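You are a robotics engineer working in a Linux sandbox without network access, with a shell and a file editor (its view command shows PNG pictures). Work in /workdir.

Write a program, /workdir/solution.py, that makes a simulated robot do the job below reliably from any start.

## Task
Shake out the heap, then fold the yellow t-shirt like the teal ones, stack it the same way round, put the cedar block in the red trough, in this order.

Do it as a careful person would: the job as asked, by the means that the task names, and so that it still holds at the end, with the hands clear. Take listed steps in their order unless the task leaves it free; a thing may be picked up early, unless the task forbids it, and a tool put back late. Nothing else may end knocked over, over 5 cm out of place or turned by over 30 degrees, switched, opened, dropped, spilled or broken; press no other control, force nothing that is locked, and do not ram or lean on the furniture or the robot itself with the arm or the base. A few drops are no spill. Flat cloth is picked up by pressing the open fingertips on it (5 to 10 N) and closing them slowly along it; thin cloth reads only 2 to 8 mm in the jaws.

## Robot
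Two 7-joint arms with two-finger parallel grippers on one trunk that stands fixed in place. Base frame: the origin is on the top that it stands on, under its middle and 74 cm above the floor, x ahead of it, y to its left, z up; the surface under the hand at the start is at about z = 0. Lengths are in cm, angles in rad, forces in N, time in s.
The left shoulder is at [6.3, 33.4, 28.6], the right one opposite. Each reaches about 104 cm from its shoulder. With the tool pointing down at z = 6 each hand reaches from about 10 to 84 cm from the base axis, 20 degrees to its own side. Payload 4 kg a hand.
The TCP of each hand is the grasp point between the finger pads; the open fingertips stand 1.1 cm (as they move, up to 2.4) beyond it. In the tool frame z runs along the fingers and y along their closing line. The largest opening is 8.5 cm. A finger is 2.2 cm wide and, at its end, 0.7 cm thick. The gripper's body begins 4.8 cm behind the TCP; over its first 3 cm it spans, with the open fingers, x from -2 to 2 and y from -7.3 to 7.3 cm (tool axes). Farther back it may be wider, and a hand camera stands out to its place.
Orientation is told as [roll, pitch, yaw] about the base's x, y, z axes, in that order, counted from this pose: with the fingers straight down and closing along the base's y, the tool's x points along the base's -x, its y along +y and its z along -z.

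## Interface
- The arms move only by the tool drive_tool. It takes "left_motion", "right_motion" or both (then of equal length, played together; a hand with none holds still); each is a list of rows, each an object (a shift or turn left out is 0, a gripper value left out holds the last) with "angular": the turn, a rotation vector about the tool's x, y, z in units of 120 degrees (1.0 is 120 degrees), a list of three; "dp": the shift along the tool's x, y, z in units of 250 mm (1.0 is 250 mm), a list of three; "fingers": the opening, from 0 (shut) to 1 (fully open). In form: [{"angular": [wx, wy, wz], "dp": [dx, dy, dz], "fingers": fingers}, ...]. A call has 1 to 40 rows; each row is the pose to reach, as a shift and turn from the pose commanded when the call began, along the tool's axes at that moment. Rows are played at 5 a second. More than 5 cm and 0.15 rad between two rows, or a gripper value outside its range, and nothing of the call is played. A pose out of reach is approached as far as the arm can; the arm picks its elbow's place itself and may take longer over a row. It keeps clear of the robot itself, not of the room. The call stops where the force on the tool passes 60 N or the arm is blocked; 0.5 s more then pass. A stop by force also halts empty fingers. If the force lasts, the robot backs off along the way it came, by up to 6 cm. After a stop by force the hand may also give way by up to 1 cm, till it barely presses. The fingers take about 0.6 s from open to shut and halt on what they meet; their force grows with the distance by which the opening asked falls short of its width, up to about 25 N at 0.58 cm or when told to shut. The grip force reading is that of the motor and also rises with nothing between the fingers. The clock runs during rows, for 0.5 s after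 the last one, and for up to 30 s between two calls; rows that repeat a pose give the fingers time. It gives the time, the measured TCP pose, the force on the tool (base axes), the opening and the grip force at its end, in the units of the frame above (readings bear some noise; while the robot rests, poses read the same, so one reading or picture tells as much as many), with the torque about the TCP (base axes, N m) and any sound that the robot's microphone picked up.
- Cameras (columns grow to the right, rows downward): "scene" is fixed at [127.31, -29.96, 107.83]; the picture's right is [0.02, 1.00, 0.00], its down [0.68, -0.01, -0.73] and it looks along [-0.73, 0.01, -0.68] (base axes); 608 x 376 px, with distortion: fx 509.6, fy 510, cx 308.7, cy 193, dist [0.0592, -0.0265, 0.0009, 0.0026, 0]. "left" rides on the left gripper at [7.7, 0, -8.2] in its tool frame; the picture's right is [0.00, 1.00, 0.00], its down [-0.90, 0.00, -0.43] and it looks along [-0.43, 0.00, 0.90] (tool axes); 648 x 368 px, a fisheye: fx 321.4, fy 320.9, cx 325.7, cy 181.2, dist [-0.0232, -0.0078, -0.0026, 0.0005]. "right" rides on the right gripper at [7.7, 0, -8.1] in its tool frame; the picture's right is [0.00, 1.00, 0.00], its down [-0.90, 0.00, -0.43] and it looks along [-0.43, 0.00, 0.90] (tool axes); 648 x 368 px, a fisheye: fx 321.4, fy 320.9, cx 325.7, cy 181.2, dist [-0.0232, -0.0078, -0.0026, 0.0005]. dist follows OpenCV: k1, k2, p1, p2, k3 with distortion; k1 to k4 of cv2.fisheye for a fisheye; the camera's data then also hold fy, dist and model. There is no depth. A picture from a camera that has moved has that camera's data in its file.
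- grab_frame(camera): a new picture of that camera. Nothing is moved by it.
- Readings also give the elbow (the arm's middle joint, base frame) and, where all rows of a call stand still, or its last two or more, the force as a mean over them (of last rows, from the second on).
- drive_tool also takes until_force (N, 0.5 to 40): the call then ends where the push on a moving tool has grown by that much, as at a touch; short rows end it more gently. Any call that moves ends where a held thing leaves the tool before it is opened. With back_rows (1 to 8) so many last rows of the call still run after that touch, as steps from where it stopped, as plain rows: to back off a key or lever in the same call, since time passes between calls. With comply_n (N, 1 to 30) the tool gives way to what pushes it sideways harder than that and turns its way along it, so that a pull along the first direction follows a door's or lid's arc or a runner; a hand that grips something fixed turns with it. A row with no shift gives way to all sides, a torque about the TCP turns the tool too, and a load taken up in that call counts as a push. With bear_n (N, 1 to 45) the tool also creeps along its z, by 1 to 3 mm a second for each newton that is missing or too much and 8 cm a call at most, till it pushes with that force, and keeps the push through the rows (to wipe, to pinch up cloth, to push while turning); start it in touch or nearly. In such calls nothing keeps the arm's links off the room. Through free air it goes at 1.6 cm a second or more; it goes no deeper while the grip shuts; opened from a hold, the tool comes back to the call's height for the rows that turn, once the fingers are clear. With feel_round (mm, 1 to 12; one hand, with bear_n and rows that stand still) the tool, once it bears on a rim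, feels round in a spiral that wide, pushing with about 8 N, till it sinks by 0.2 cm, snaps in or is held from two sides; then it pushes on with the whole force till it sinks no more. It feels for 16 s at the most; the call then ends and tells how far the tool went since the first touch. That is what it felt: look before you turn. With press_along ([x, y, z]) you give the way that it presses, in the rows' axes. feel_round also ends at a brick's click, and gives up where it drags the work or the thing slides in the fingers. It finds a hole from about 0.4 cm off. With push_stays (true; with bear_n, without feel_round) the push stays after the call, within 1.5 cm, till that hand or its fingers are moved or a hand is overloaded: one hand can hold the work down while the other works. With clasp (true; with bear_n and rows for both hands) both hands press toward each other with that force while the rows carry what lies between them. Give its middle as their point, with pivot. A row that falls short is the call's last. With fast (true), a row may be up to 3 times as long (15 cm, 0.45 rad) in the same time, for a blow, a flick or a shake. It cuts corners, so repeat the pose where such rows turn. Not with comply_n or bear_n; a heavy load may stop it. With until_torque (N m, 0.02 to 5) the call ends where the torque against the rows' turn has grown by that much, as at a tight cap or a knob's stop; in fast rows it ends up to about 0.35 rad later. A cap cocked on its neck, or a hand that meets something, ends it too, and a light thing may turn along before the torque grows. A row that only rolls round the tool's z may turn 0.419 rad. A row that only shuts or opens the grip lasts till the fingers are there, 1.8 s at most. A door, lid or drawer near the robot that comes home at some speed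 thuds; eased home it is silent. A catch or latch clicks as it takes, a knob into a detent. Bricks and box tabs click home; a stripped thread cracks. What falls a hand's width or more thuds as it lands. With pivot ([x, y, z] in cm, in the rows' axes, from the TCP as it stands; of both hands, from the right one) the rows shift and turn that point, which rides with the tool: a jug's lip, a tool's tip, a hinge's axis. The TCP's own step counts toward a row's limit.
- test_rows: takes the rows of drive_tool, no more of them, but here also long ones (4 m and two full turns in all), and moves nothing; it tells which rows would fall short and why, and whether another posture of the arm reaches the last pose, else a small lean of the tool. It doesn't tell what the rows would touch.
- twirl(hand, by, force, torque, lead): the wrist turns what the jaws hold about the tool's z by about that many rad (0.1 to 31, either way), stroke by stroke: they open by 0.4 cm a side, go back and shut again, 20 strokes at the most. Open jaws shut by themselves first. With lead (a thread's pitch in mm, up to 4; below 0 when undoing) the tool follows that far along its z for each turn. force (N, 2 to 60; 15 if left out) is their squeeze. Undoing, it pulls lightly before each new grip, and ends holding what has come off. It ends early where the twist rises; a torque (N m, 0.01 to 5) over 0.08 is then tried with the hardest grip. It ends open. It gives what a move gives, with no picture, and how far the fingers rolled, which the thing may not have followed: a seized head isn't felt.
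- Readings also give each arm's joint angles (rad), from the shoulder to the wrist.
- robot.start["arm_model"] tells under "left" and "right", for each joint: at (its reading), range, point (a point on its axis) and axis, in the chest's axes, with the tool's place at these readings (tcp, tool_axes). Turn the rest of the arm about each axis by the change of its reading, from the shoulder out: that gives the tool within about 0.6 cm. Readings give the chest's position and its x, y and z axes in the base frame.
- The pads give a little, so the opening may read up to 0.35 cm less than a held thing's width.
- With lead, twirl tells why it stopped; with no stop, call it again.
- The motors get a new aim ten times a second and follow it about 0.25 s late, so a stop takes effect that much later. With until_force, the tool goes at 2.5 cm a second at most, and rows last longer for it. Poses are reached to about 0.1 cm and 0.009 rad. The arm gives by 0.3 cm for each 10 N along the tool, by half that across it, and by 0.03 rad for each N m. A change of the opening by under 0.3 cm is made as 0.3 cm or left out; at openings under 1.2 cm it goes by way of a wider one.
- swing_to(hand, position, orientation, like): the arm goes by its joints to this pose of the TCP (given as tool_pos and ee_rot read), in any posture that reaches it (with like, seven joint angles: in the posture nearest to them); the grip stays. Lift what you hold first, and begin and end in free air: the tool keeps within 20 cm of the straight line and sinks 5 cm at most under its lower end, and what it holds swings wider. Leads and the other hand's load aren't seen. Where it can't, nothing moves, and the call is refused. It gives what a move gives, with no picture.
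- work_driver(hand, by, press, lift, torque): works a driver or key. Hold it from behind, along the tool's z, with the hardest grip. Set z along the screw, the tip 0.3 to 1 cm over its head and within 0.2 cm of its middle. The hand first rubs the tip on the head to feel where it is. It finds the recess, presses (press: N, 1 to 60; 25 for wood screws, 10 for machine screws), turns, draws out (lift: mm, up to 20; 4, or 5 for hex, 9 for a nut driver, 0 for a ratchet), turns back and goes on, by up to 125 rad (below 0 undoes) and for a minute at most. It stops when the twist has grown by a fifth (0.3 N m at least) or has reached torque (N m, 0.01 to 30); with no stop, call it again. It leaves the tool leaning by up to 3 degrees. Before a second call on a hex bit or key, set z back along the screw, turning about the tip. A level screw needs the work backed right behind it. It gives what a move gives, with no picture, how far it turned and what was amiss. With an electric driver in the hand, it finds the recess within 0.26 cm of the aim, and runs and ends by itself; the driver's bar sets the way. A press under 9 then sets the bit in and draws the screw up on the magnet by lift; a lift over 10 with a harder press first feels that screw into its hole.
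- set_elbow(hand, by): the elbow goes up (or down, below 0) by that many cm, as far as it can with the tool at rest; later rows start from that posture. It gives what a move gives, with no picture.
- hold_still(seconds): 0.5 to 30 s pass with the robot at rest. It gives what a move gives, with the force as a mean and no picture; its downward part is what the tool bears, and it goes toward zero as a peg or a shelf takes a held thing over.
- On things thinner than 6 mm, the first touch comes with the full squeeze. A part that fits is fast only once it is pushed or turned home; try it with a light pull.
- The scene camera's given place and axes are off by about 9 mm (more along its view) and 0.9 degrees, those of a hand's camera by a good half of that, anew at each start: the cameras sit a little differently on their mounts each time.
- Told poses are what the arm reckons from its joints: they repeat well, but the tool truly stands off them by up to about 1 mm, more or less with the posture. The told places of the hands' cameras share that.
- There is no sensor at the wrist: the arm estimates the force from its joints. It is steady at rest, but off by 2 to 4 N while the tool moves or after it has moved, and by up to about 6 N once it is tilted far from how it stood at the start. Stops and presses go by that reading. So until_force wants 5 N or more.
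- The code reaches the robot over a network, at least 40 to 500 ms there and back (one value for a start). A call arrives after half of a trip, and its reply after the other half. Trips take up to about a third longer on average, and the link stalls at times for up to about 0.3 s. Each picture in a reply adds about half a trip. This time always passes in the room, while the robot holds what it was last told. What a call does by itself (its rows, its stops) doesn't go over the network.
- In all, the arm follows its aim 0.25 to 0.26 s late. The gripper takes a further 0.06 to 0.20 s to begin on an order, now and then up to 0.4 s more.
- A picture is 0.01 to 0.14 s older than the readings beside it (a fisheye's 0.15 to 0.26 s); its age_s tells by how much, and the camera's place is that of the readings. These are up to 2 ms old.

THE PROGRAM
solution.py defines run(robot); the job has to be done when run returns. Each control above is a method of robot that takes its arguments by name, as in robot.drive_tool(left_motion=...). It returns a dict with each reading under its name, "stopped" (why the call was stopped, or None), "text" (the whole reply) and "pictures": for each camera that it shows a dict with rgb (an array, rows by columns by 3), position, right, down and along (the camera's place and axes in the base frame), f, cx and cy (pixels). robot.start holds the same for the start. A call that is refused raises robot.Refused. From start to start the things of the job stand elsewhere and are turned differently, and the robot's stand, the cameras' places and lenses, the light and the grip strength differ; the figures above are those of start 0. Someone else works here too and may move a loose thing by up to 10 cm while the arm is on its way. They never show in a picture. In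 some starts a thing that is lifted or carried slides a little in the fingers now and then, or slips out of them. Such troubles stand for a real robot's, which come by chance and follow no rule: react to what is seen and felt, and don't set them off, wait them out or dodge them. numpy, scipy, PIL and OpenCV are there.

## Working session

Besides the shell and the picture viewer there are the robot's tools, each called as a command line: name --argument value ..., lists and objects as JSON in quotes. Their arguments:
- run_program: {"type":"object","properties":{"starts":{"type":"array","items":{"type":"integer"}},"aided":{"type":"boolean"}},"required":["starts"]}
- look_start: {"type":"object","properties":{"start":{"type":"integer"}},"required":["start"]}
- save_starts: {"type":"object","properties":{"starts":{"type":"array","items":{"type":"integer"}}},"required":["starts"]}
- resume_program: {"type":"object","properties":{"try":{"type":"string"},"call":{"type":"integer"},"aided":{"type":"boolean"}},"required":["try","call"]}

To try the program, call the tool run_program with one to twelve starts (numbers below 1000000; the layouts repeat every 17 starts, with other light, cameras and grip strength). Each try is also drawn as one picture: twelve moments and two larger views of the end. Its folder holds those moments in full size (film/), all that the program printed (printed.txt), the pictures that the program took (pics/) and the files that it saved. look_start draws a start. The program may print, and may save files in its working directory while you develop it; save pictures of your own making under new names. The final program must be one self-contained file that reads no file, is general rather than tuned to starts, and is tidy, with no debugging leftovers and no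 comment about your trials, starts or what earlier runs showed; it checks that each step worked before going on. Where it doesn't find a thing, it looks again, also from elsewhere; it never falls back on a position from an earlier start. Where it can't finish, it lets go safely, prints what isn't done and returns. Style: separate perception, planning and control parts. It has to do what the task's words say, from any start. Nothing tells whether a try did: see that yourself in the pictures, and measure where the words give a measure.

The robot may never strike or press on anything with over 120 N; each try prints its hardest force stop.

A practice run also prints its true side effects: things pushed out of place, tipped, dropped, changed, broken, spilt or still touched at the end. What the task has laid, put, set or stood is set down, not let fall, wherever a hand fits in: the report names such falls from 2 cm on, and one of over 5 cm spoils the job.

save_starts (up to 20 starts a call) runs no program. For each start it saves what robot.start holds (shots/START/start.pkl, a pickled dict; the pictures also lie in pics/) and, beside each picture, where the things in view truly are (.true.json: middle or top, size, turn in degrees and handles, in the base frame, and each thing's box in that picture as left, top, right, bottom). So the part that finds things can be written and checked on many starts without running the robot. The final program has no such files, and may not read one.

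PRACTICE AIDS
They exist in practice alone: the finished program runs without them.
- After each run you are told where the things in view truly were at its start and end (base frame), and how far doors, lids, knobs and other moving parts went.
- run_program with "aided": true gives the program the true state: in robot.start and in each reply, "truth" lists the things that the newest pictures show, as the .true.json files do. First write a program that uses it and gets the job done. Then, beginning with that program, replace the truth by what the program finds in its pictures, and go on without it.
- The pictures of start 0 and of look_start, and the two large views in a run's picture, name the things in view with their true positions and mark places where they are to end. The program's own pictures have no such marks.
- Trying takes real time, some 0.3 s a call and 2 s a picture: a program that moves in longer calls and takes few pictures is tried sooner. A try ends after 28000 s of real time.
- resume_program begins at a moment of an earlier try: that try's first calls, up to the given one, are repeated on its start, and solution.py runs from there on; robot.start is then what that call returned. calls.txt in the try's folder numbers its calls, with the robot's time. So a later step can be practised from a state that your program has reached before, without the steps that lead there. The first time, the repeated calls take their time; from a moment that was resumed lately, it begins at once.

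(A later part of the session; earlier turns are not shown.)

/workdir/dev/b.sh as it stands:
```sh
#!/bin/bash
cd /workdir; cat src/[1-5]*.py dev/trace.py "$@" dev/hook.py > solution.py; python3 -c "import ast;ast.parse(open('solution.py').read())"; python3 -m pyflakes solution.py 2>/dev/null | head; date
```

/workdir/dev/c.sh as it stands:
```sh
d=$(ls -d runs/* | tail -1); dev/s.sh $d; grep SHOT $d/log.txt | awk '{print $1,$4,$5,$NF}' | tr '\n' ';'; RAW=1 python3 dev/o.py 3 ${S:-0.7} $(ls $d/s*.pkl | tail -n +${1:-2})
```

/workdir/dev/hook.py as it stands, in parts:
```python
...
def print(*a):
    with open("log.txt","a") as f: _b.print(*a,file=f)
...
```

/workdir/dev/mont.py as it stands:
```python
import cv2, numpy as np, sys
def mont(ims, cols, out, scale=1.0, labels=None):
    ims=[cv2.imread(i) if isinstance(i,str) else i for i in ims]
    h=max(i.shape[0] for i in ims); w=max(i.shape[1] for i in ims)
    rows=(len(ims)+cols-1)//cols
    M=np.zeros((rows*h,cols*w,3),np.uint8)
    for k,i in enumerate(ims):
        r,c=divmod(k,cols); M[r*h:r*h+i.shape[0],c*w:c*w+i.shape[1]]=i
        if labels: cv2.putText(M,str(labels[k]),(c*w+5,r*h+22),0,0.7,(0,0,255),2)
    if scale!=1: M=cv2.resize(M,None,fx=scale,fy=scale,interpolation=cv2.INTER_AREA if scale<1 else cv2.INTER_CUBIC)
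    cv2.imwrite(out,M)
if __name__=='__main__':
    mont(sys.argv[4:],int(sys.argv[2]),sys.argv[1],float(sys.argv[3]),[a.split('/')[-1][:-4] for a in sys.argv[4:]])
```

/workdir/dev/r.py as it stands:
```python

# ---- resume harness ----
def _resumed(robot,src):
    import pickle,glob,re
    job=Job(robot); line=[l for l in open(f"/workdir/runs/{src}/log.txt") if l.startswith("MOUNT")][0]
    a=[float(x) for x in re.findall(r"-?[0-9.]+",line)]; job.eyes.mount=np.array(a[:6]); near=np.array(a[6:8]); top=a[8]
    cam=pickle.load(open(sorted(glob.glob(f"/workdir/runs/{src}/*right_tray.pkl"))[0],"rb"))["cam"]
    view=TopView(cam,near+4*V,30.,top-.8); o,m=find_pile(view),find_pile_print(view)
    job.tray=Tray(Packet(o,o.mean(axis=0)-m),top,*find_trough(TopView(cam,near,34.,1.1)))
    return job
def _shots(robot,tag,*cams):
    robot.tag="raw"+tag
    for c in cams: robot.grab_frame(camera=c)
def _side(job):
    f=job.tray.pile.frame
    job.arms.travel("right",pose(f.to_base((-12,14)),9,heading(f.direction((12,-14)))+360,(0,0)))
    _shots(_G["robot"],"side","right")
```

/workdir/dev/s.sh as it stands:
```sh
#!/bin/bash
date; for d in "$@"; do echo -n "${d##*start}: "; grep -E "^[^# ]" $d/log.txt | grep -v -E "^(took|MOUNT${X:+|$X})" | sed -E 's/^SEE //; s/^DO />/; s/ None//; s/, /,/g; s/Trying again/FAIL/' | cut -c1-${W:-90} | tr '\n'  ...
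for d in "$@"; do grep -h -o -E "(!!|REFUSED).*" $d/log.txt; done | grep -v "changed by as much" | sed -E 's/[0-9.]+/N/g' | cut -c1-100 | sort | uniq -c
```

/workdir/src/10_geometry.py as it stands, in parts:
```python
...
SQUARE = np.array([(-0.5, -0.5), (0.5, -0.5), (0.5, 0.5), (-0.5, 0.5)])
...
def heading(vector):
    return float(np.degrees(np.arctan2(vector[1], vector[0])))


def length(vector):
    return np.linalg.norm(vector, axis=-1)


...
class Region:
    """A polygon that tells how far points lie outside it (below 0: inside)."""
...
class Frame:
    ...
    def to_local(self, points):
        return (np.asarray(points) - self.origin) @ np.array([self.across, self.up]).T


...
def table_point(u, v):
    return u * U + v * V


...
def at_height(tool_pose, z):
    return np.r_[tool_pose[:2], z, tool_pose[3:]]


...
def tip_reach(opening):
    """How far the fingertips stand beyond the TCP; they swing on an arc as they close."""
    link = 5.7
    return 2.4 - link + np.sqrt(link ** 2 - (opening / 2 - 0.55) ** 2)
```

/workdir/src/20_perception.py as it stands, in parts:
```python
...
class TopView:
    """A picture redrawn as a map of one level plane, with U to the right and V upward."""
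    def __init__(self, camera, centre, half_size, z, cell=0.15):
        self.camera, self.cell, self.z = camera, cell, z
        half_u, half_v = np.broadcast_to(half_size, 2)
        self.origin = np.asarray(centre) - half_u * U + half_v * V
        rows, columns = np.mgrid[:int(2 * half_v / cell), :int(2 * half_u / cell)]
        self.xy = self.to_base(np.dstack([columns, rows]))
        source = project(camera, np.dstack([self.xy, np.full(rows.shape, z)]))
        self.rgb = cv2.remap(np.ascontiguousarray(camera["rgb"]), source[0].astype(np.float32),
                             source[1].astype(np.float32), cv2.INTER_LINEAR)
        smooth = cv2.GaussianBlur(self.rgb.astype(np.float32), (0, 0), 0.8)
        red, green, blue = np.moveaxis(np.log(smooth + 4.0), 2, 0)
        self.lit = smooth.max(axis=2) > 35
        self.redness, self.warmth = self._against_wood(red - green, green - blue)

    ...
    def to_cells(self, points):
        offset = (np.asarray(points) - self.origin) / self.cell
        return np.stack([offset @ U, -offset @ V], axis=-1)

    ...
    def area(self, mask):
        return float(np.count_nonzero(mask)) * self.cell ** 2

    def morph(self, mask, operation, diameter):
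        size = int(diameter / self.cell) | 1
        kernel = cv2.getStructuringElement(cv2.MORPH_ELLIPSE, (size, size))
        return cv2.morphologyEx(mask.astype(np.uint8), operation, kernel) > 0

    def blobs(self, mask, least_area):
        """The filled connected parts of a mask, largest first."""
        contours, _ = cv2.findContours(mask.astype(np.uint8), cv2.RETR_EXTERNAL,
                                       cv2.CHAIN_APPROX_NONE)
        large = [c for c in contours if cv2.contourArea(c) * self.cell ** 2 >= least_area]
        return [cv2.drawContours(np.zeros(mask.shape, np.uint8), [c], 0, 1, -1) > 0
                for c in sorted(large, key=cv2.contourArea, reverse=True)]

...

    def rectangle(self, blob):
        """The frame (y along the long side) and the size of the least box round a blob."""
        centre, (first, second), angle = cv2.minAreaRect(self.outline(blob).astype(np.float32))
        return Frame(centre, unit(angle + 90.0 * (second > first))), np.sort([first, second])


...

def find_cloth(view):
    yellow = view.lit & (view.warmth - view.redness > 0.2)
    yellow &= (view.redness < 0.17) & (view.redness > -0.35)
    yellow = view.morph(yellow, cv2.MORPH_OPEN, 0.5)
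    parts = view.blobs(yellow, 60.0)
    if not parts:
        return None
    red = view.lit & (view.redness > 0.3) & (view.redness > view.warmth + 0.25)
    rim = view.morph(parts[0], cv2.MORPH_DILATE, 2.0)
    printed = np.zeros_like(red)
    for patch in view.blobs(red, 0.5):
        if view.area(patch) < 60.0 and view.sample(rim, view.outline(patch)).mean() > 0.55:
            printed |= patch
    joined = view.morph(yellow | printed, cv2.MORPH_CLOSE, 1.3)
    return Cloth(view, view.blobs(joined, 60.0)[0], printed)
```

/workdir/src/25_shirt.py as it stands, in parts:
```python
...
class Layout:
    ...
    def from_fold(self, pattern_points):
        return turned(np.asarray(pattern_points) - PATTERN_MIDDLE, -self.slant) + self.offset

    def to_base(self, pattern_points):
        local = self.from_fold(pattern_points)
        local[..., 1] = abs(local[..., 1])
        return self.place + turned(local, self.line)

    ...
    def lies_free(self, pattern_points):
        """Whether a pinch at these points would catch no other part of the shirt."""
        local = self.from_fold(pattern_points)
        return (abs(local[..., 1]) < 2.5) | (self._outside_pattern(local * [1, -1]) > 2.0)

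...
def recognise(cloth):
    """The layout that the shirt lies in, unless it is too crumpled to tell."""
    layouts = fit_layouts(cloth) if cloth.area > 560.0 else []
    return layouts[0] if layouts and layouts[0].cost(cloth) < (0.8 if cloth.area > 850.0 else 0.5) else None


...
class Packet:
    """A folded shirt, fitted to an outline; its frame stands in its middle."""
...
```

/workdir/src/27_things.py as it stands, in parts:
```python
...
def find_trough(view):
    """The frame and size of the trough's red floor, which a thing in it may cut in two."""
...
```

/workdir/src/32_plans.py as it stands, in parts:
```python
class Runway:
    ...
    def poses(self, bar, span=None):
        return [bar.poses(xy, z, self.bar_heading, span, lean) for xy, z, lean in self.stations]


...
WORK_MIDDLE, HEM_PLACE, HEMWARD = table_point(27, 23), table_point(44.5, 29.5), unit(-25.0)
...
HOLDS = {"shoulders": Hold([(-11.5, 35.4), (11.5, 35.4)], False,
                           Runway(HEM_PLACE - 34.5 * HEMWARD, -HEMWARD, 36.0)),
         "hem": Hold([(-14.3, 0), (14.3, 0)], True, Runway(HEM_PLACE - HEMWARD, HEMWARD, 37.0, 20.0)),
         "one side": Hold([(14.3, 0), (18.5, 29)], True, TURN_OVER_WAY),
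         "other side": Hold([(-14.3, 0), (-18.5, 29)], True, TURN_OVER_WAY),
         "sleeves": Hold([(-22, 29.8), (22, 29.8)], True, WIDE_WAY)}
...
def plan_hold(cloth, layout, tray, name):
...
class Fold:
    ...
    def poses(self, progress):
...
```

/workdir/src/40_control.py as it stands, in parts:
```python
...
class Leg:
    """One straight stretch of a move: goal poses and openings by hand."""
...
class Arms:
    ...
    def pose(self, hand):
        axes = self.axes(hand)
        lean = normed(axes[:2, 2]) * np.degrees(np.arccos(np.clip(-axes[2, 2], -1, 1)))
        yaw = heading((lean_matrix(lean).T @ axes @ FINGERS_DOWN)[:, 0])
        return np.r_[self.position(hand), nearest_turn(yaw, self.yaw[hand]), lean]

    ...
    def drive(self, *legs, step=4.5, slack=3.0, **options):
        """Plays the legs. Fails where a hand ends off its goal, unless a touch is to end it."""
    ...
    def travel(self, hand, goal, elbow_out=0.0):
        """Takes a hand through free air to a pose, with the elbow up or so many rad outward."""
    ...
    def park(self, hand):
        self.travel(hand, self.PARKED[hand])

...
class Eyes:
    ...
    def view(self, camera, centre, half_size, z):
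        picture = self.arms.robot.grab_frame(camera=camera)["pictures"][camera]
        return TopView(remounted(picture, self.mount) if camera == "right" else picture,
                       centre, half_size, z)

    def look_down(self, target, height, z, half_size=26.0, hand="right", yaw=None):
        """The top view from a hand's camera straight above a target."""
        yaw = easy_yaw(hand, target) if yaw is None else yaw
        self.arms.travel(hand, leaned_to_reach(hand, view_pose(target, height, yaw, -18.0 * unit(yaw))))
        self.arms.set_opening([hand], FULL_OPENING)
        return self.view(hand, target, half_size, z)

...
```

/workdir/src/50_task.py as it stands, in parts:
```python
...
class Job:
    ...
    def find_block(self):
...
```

View /workdir/dev/m0.png

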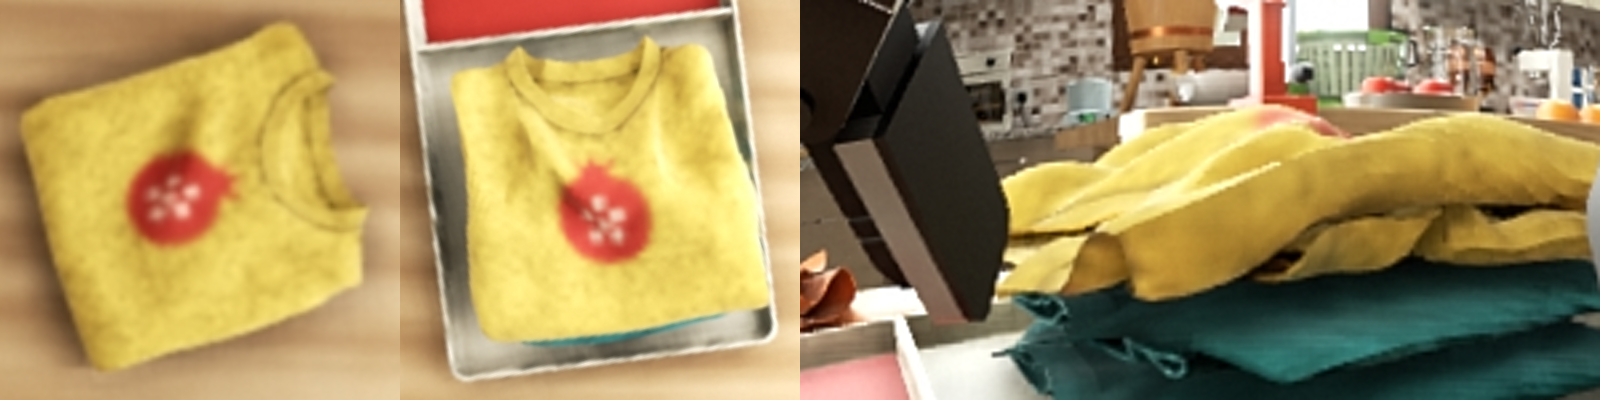

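```bash
cd /workdir; cat > dev/x10.py <<'E'
def run(robot):
    job=_resumed(robot,"014_start4")
    arms,tray=job.arms,job.tray; pile=tray.pile.frame
    arms.drive(Leg({"left":at_height(arms.pose("left"),25)})); arms.park("left")
    def look():
        robot.tag="stack"
        Packet(find_cloth(job.eyes.look_down(pile.origin, 40.0, tray.pile_top + 1.5)).edge,pile.up)
    yaw=heading(pile.up)+180
    P=lambda x,y,z,o,yaw=yaw: Leg({"right":pose(pile.to_base((x,y)),tray.pile_top+z+tip_reach(o),yaw)},{"right":o})
    arms.travel("right",P(0,0,8,3).poses["right"])
    arms.drive(P(0,0,5,2),P(0,0,1.3,2),P(0,0,5,2),P(0,-3,5,8.5),P(0,-3,1.3,8.5),P(0,-3,5,8.5),P(0,-6.5,5,8.5),P(0,-6.5,1.,8.5),P(0,-6.5,6,8.5),step=1.5)
    look()
    arms.travel("right",P(0,0,8,3).poses["right"])
    arms.drive(P(0,2,5,6),P(0,2,2.4,6),P(0,-10,2.2,6),P(0,-10,6,6),step=1.5)
    look()
    y2=yaw-90
    arms.travel("right",P(0,0,8,3,y2).poses["right"])
    for x in (0,-5,5):
        arms.drive(P(x,-3,5,.0,y2),P(x,-3,1.3,.0,y2),*[P(x,-3,1.3,o,y2) for o in (1.5,3,4.5)],P(x,-3,6,4.5,y2),step=1.5)
    look()
E
dev/b.sh dev/r.py dev/x10.py; tail -2 runs/017_start4/calls.txt
```

```text
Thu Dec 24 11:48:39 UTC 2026
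150 454.5 s drive_tool
151 454.9 s grab_frame
```

resume_program --try "017_start4" --call 150 --aided true

```text
start 4: the program ran to its end; ended at 518 s after 18 calls; force stops 0; side effects: none; picture: runs/018_start4/film.png
truly, at the start (base frame, cm): yellow t-shirt middle [9.9, -18.3, 3.0], its own corners (two of the hem, then the upper outer ends) [[12.6, -13.1, 0.2], [17.9, -17.0, 0.2], [15.9, -23.7, 0.2], [6.3, -18.2, 0.1]], the middle of its top edge [13.7, -21.8, 3.8], 21% lying open; cedar block middle [53.6, -62.2, 1.2], turned 120.0 degrees; red trough top [43.8, -36.0, 0.4], turned -38.0 degrees; folded teal t-shirt middle [34.1, -49.1, 3.4], turned -37.0 degrees; folded teal t-shirt middle [33.8, -48.1, 1.4], turned -39.0 degrees; drawer tray middle [36.4, -45.5, 0.9], turned -38.0 degrees; orange napkin middle [69.7, -45.9, 1.8], its own corners [[69.0, -43.9, 0.1], [78.8, -40.4, 0.1], [62.8, -51.3, 4.0], [59.1, -54.5, 0.1]], 22% lying open
truly, at the end (base frame, cm): yellow t-shirt middle [31.2, -54.4, 5.7], its own corners (two of the hem, then the upper outer ends) [[35.1, -45.4, 5.2], [38.5, -49.2, 6.1], [32.5, -60.0, 5.7], [33.4, -49.4, 5.7]], the middle of its top edge [35.6, -49.9, 6.1], 26% lying open; cedar block middle [53.6, -62.2, 1.2], turned 120.0 degrees; red trough top [43.8, -36.0, 0.4], turned -38.0 degrees; folded teal t-shirt middle [34.1, -49.1, 3.4], turned -37.0 degrees; folded teal t-shirt middle [33.8, -48.1, 1.4], turned -39.0 degrees; drawer tray middle [36.4, -45.5, 0.9], turned -38.0 degrees
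```

```bash
cd /workdir; bash dev/c.sh 1; WIN=59,-10,13,13 Z=5.9 python3 dev/o.py 3 2 runs/018*/s*.pkl
```

```text
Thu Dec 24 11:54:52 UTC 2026
4: PACKET [34.2,-49.1] 52.7 [16.5,18.6] 0.1 0.8 PACKET [34.8,-48.7] 52.7 [17.9,18.8] -0.5 1.2 PACKET [32.2,-52.1] 50.0 [16.6,16.6] 0.3 3.1 PACKET [32.0,-52.6] 49.9 [16.6,18.1] -0.1 1.3  t517 w125
#6 right stack 8.3;#11 right stack 10.1;#18 right stack 9.0;
```

View /workdir/dev/m0.png

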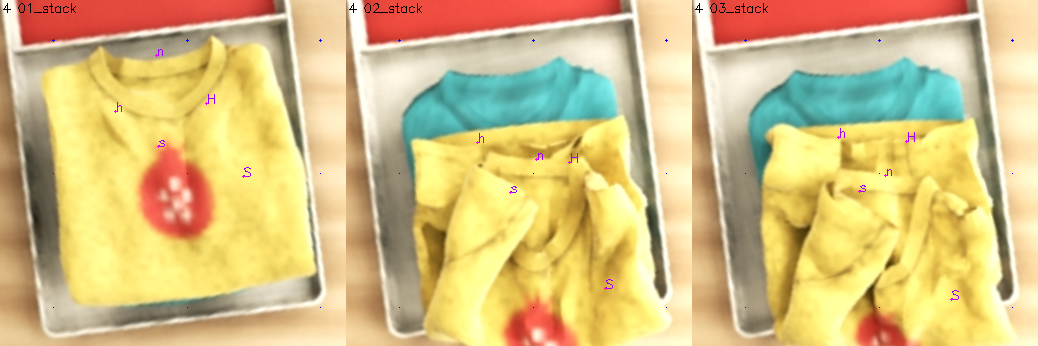

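```bash
cd /workdir; grep -h -B3 -A0 -E "^#(109) " runs/014_start1/log.txt | cut -c1-165; echo; grep -h -B5 -A1 -E "^#(72) " runs/014_start9/log.txt | cut -c1-165; grep -h -B4 -A6 "held thing left" runs/014_start14/log.txt runs/014_start1/log.txt| cut -c1-165; tail -22 runs/014_start2/log.txt | head -4 | cut -c1-200
```

```text
DO shoulders
#107 swing t296 w832 r[62.4,-7.0,17.9] f[-1.3,-1.3,0.4] o8.53 g0 q[0.5,0.3,1.4]
#108 swing_to REFUSED it found no way there; nothing moved
#109 drive t299 w835 l[41.0,-4.0,19.5] f[-0.6,1.2,1.3] o3.17 g0 q[0.4,-0.7,-0.5] !! left hand out of reach, approached as far as the arm can: row 12 (row 12: the arm

#69 SHOT 17 right ends [[34.8, -9.8, 0.2], [59.5, -7.4, 1.2], [36.8, 1.4, 1.8], [34.0, 17.4, 1.2]] [35.5, 19.7, 0.2] 0.49 4.0
SEE 613 0.39 
DO one side
#70 swing t196 w498 r[59.6,-8.7,18.0] f[0.8,-0.8,0.3] o8.48 g0 q[0.6,0.3,0.0]
#71 swing_to REFUSED it found no way there; nothing moved
#72 drive t200 w501 l[36.5,-6.8,18.7] f[-0.5,-1.5,-0.1] o3.25 g0 q[0.5,-0.7,-0.8] !! left hand out of reach, approached as far as the arm can: row 13 (row 13: the ar
Trying again: a hand did not arrive
#289 drive t845 w2142 l[24.4,10.5,3.0] f[-2.1,-0.3,1.6] o3.2 g0 q[0.7,-0.2,-1.7] r[16.6,-5.6,3.0] f[1.9,0.3,1.6] o3.24 g0 q[1.4,0.3,-2.2]
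#290 drive t847 w2152 l[24.4,10.4,2.8] f[-2.7,-0.8,8.0] o0.55 g5 q[0.8,-0.2,-1.7] r[16.6,-5.6,2.6] f[-0.3,0.3,7.3] o0.2 g18 q[1.4,0.2,-2.2]
took [0.55, 0.2]
#291 drive t851 w2166 l[39.2,5.3,40.6] f[-2.7,-0.9,-1.7] o0.47 g3 q[0.4,-0.4,-1.2] r[31.5,-10.9,40.8] f[1.6,-0.6,0.8] o0.2 g19 q[1.4,0.7,-2.2]
#292 drive t852 w2173 l[40.4,7.9,40.9] f[-0.7,-2.6,-1.5] o0.0 g22 q[0.4,-0.3,-1.1] r[30.4,-13.5,40.9] f[0.6,1.1,0.3] o0.2 g19 q[1.4,0.7,-2.3] !! stopped in row 4 (le
#293 drive t854 w2176 l[40.0,7.2,41.0] f[0.1,-0.7,-1.5] o0.0 g21 q[0.4,-0.3,-1.1] r[30.7,-12.8,41.0] f[-0.3,0.6,-0.6] o0.2 g18 q[1.4,0.7,-2.2]
#294 drive t857 w2186 l[40.0,7.2,41.0] f[-1.0,-1.1,-0.6] o0.0 g21 q[0.4,-0.3,-1.1] r[30.7,-12.8,41.0] f[2.0,-0.4,-0.3] o0.2 g19 q[1.4,0.7,-2.2]
Trying again: the cloth is not in the fingers
#295 drive t859 w2191 l[40.0,7.2,45.0] f[-0.4,-1.3,-0.3] o4.02 g0 q[0.4,-0.3,-1.1]
#296 swing t864 w2206 l[30.0,44.0,32.0] f[-1.3,-0.8,0.7] o4.02 g0 q[-0.6,-0.2,0.3]
DO hang
--
#48 drive t140 w272 l[31.3,12.4,3.0] f[-0.9,-0.1,3.4] o3.2 g0 q[0.5,-0.2,-1.8] r[57.1,-17.8,3.0] f[-0.5,-0.9,0.7] o3.2 g0 q[0.3,0.0,0.7]
#49 drive t142 w288 l[31.3,12.4,2.7] f[-0.7,0.6,5.6] o0.22 g7 q[0.5,-0.2,-1.8] r[57.3,-17.7,2.6] f[-1.9,-0.1,6.9] o0.36 g6 q[0.3,0.0,0.7]
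took [0.22, 0.36]
#50 drive t145 w308 l[21.3,11.2,38.8] f[0.3,-0.8,0.5] o0.22 g7 q[0.5,-0.4,-1.8] r[49.3,-16.7,38.6] f[-0.2,-1.5,-1.8] o0.36 g6 q[0.4,-0.0,0.7]
#51 drive t148 w324 l[17.7,14.8,39.0] f[-0.4,0.2,2.4] o0.0 g0 q[0.4,-0.4,-1.7] r[53.1,-20.6,38.9] f[-0.3,0.2,-0.6] o0.36 g6 q[0.3,0.0,0.8] !! stopped in row 6 (left 
#52 drive t149 w329 l[18.2,14.4,39.0] f[-1.3,0.0,1.5] o0.0 g0 q[0.4,-0.4,-1.7] r[52.6,-19.9,39.0] f[0.0,-1.7,-1.5] o0.36 g6 q[0.3,0.0,0.8]
#53 drive t152 w343 l[18.2,14.3,38.9] f[-1.1,-0.9,2.4] o0.0 g0 q[0.4,-0.4,-1.7] r[52.5,-20.0,39.0] f[-0.8,-0.7,-0.5] o0.36 g6 q[0.3,-0.0,0.8]
Trying again: the cloth is not in the fingers
#54 drive t154 w351 l[18.2,14.3,42.9] f[-1.1,0.6,1.5] o4.0 g0 q[0.4,-0.4,-1.7]
#55 swing t161 w373 l[30.0,44.0,32.0] f[-0.1,-0.7,1.7] o4.0 g0 q[-0.6,-0.2,0.3]
DO hang
#182 swing t545 w1343 r[46.4,-60.2,17.9] f[0.9,0.2,-1.4] o8.53 g0 q[-0.2,0.5,0.3]
#183 SHOT 29 right block [[35.1, -36.8, 5.1], [45.6, -49.8, 5.5], [38.6, -57.7, 4.8], [35.6, -45.8, 5.2]] [40.6, -41.4, 4.6] 0.31 8.5
#184 swing t552 w1348 r[48.7,-64.8,13.0] f[0.5,0.8,-0.7] o8.53 g0 q[-0.6,0.0,-1.7]
#185 SHOT 30 right block [[35.1, -36.8, 5.1], [45.6, -49.8, 5.5], [38.6, -57.7, 4.8], [35.6, -45.8, 5.2]] [40.6, -41.4, 4.6] 0.31 8.5
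```

```bash
cd /workdir; python3 dev/o.py 7 0.52 $(ls runs/014_start14/s*_right_*.pkl | tail -n +11 | head -14) $(ls runs/014_start1/s*_right_*.pkl | tail -n +11 | head -14)
```

```text
(no output)
```

View /workdir/dev/m0.png

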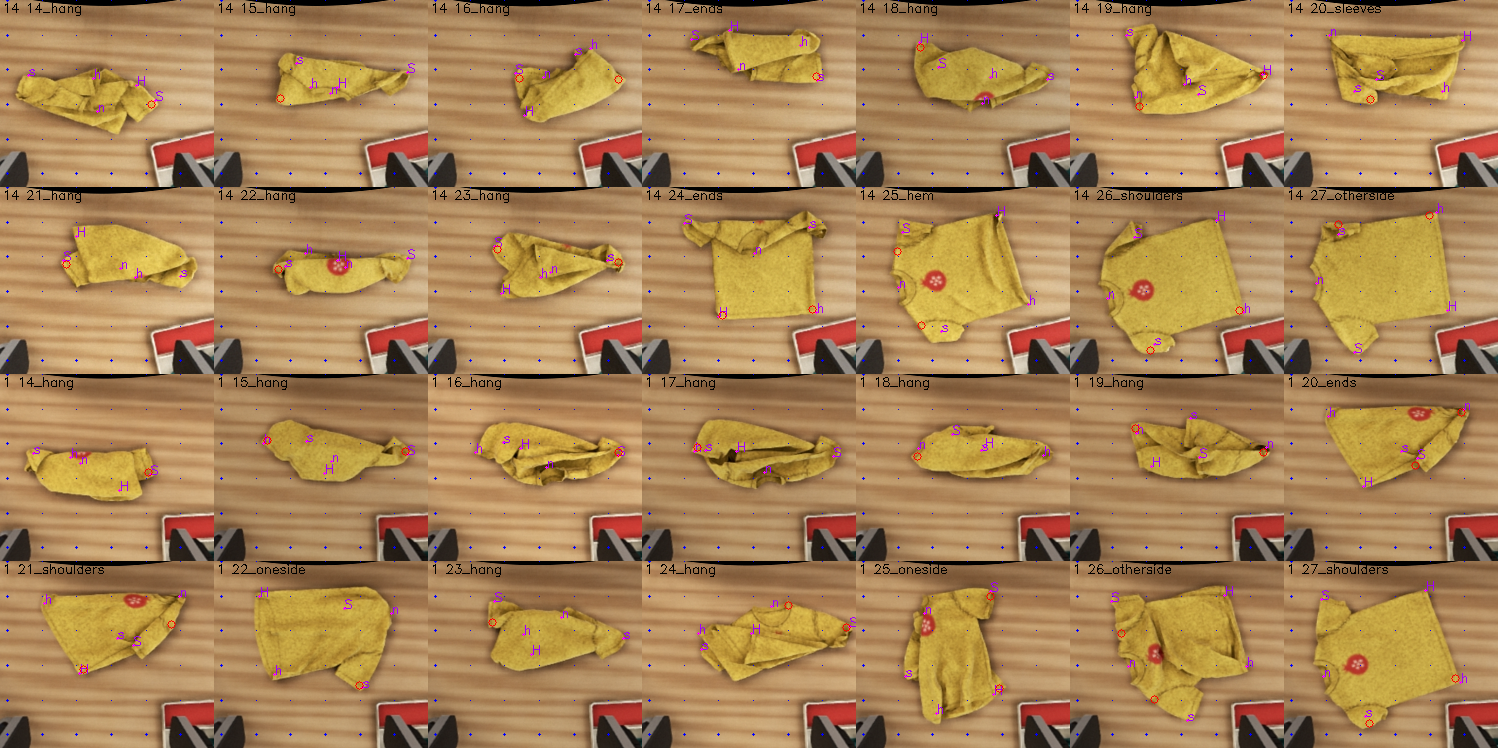

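```bash
cd /workdir; cat > dev/t9.py <<'E'
import pickle,glob
for f in sorted(glob.glob('/workdir/src/[123]*.py')): exec(open(f).read())
class T: region=Region(SQUARE+500)
ld=lambda f:pickle.load(open(f,'rb'))
c=find_cloth(TopView(ld(glob.glob('runs/014_start1/s22*.pkl')[0])['cam'],table_point(27,23),(42,34),.7))
L=recognise(c)
for n,h in HOLDS.items():
    P=L.to_base(h.marks); print(n,L.lies_free(h.marks),np.round(L.from_fold(h.marks)[:,1],1),np.round(np.c_[P@U,P@V]).tolist(),np.round([length(c.edge-p).min() for p in P],1),bool(plan_hold(c,L,T,n)))
for d in [f'runs/014_start{s}' for s in (0,9,12,1,4,7,2,5)]+['runs/016_start4','runs/017_start4','runs/018_start4']:
  print(d[5:],end=' ')
  for tag in ('fold','stack'):
    fs=sorted(glob.glob(f'{d}/*_{tag}.pkl'))
    if not fs: continue
    D=ld(fs[-1] if tag=='fold' else fs[0])
    c=find_cloth(TopView(D['cam'],(47,-7) if tag=='fold' else (34,-49),22,1.5 if tag=='fold' else 5.6))
    p=Packet(c.edge,HEMWARD if tag=='fold' else V); l=p.frame.to_local(c.edge)
    print(tag,np.round(p.size,1),'out',round((abs(l)-p.size/2).max(),1),'fill',round(c.area/p.size.prod(),2),'print',np.round(p.frame.to_local(c.print_place)-[0,p.size[1]/2],1),round(c.view.area(c.printed)),end=' | ')
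  print()
D=ld(sorted(glob.glob('runs/014_start9/*_stack.pkl'))[0]); v=TopView(D['cam'],(35,-48),16,5.6,.08); c=find_cloth(v)
o=v.rgb.copy(); cv2.polylines(o,[v.to_cells(c.edge).astype(np.int32)],True,(0,0,255),1)
r=D['cam']['rgb']; cv2.imwrite('dev/m0.png',np.hstack([o[:368],r])[...,::-1]); print(v.rgb[120,280:345:5].tolist())
E
python3 dev/t9.py; for d in runs/014*; do grep -A5 "DO carry" $d/log.txt | tail -2 | grep -o " o[0-9.]*" | tr -d '\n'; echo -n ";"; done
```

```text
shoulders [False  True] [-3.2 19.7] [[44.0, 40.0], [46.0, 23.0]] [1.7 0.5] False
hem [False  True] [-4.1 24.4] [[9.0, 37.0], [11.0, 17.0]] [0.5 2.1] False
one side [ True  True] [24.4 27.1] [[11.0, 17.0], [41.0, 16.0]] [2.1 1.7] True
other side [False False] [-4.1 -9.9] [[9.0, 37.0], [38.0, 33.0]] [ 0.5 10.1] False
sleeves [False  True] [-13.4  30.5] [[39.0, 29.0], [42.0, 12.0]] [8.9 1.2] False
014_start0 fold [20.1 20.6] out 0.9 fill 0.96 print [ -0.3 -10.8] 25 | stack [20.  18.8] out 1.0 fill 0.96 print [-0.4 -9.9] 24 | 
014_start9 fold [19.4 20.6] out 0.4 fill 0.96 print [ -0.5 -11.7] 27 | stack [16.  18.9] out 2.8 fill 0.94 print [ -0.6 -10.8] 27 | 
014_start12 fold [19.7 20.4] out 0.7 fill 0.96 print [ -0.8 -11.3] 25 | stack [19.9 18.6] out 0.6 fill 0.93 print [ 0.2 -9.9] 24 | 
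014_start1 fold [19.9 19.1] out 0.3 fill 0.97 print [ -0.9 -12.2] 26 | stack [19.9 19. ] out 0.5 fill 0.97 print [ -0.7 -12.2] 26 | 
014_start4 fold [19.  21.4] out 0.5 fill 0.97 print [ -1.  -11.8] 28 | stack [18.8 17.8] out 1.2 fill 0.97 print [ -0.9 -10.5] 26 | 
014_start7 fold [20.2 20.3] out 0.5 fill 0.97 print [ -0.8 -12.1] 22 | stack [19.9 18.4] out 0.8 fill 0.95 print [ -0.5 -11.4] 25 | 
014_start2 fold [21.  18.5] out 0.7 fill 0.96 print [ -2.  -11.8] 26 | stack [20.7 18.6] out 0.9 fill 0.96 print [ -2.3 -12.2] 26 | 
014_start5 fold [20.  19.1] out 0.4 fill 0.96 print [  0.8 -11.4] 22 | stack [19.3 18.6] out 1.3 fill 0.97 print [  1.  -11.5] 24 | 
016_start4 fold [18.1 20.2] out 0.4 fill 0.98 print [ -0.4 -11.5] 27 | stack [17.8 18.2] out 0.9 fill 0.97 print [ -0.2 -10.8] 24 | 
017_start4 stack [18.2 18.6] out 0.5 fill 0.97 print [ -0.3 -11.1] 26 | 
018_start4 stack [18. 19.] out 0.5 fill 0.97 print [ -0.2 -11.4] 25 | 
[[221, 202, 118], [223, 204, 118], [210, 188, 99], [217, 196, 105], [220, 199, 108], [219, 200, 111], [225, 209, 126], [229, 216, 150], [235, 228, 184], [236, 231, 203], [237, 229, 208], [118, 100, 74], [125, 110, 86]]
 o0.77 o0.83 o0.38 o0.7; o0.79 o0.83 o0.65 o0.68; o0.35 o0.59 o0.35 o0.48;; o0.76 o0.68 o0.64 o0.64; o0.66 o0.86 o0.59 o0.74; o0.65 o0.83 o0.61 o0.72; o0.72 o0.84 o0.64 o0.72; o0.77 o0.65 o0.59 o0.59;
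```

View /workdir/dev/m0.png

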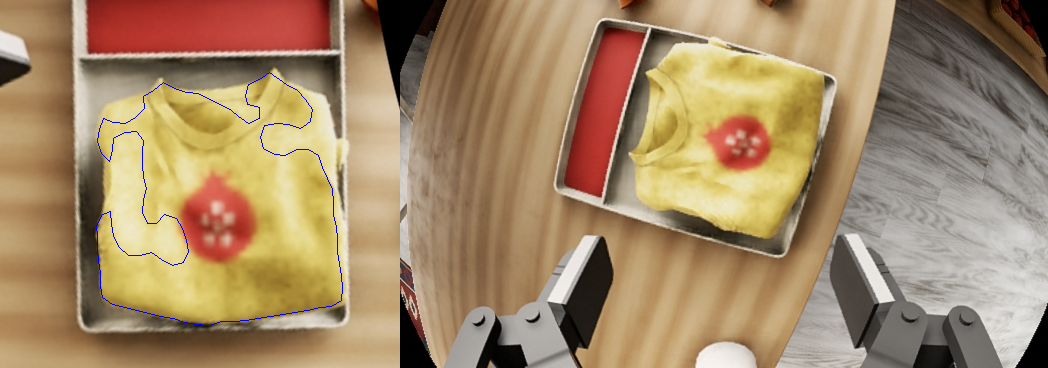

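```bash
cd /workdir; cp src/20_perception.py dev/old_perc.py; python3 - <<'E'
import sys; sys.path.insert(0,'dev'); from sub import sub
sub('src/20_perception.py','''        self.lit = smooth.max(axis=2) > 35
''','''        self.lit, self.glaring = smooth.max(axis=2) > 35, smooth[..., 1] > 190
''')
sub('src/20_perception.py','''    def rectangle(self, blob):''','''    def hull(self, mask):
        corners = cv2.convexHull(cv2.findNonZero(mask.astype(np.uint8)))
        return cv2.fillConvexPoly(np.zeros(mask.shape, np.uint8), corners, 1) > 0

    def rectangle(self, blob):''')
sub('src/20_perception.py','''    red = view.lit & (view.redness > 0.3) & (view.redness > view.warmth + 0.25)
    rim = view.morph(parts[0], cv2.MORPH_DILATE, 2.0)
''','''    pale = view.glaring & (view.redness < -0.06) & (view.warmth - view.redness > 0.04)
    pale = view.morph(pale | yellow, cv2.MORPH_OPEN, 0.8) & pale
    yellow |= pale & view.morph(view.hull(parts[0]), cv2.MORPH_DILATE, 2.0)
    red = view.lit & (view.redness > 0.3) & (view.redness > view.warmth + 0.25)
    rim = view.morph(view.blobs(yellow, 60.0)[0], cv2.MORPH_DILATE, 2.0)
''')
E
cat > dev/t10.py <<'E'
import pickle,glob,sys; sys.path.insert(0,'dev')
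from mont import mont
for f in sorted(glob.glob('/workdir/src/[123]*.py')): exec(open(f).read())
s=open('dev/old_perc.py').read(); exec(s[s.index('def find_cloth'):].replace('def find_cloth','def old_cloth'))
R=[]
for f in glob.glob('runs/01[234]*/s*_right_*.pkl'):
    if f.endswith(('_.pkl','tray.pkl','block.pkl')): continue
    cam=pickle.load(open(f,'rb'))['cam']; st='stack' in f
    v=TopView(cam,(34,-49) if st else table_point(27,23),26 if st else (32,26),5.6 if st else .7)
    a,b=old_cloth(v),find_cloth(v)
    if a and b:
        o=v.rgb.copy()
        for c,k in ((a,(0,0,255)),(b,(255,0,0))): cv2.polylines(o,[v.to_cells(c.edge).astype(np.int32)],True,k,1)
        R.append((b.area-a.area,f,cv2.resize(o,(380,310))[...,::-1]))
R.sort(key=lambda r:-r[0]); print(len(R),[(round(r[0]),r[1][5:22]) for r in R[:8]],np.percentile([r[0] for r in R],[50,90]))
mont([r[2] for r in R[:4]],4,'dev/m0.png')
for s in (0,4,5,9,12):
    fs=sorted(glob.glob(f'runs/014_start{s}/*right_block.pkl')); D=pickle.load(open(fs[-1],'rb')); T={t['name']:t for t in D['truth']}
    t=np.array(T['red trough']['top'][:2]); r=find_trough(TopView(D['cam'],t,20,.5)); b=find_block(TopView(D['cam'],t,20,2.8))
    D0=pickle.load(open(fs[0],'rb')); b0t=np.array([x for x in D0['truth'] if x['name'].startswith('ced')][0]['centre'][:2]); b0=find_block(TopView(D0['cam'],b0t,16,2.4))
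    print(s,r and (np.round(r[0].to_local(t),2),np.round(r[1],1)),b and np.round(b.origin-T['cedar block']['centre'][:2],2), b0 and np.round(b0.origin-b0t,2))
E
python3 dev/t10.py
```

```text
267 [(54, '014_start9/s25_ri'), (26, '013_start15/s04_r'), (18, '013_start13/s02_r'), (17, '013_start13/s05_r'), (11, '013_start10/s05_r'), (11, '013_start15/s05_r'), (9, '014_start4/s24_ri'), (8, '014_start7/s24_ri')] [0.     2.2455]
0 (array([0.18, 0.03]), array([ 6.2, 22. ])) [ 0.06 -0.06] [0.2  0.32]
4 None [ 0.05 -0.07] [0.39 0.31]
5 None [-0.05  0.02] [-0.25  0.15]
9 None [ 0.16 -0.22] [ 0.1 -0.2]
12 None [0.05 0.02] [-0.07  0.08]
```

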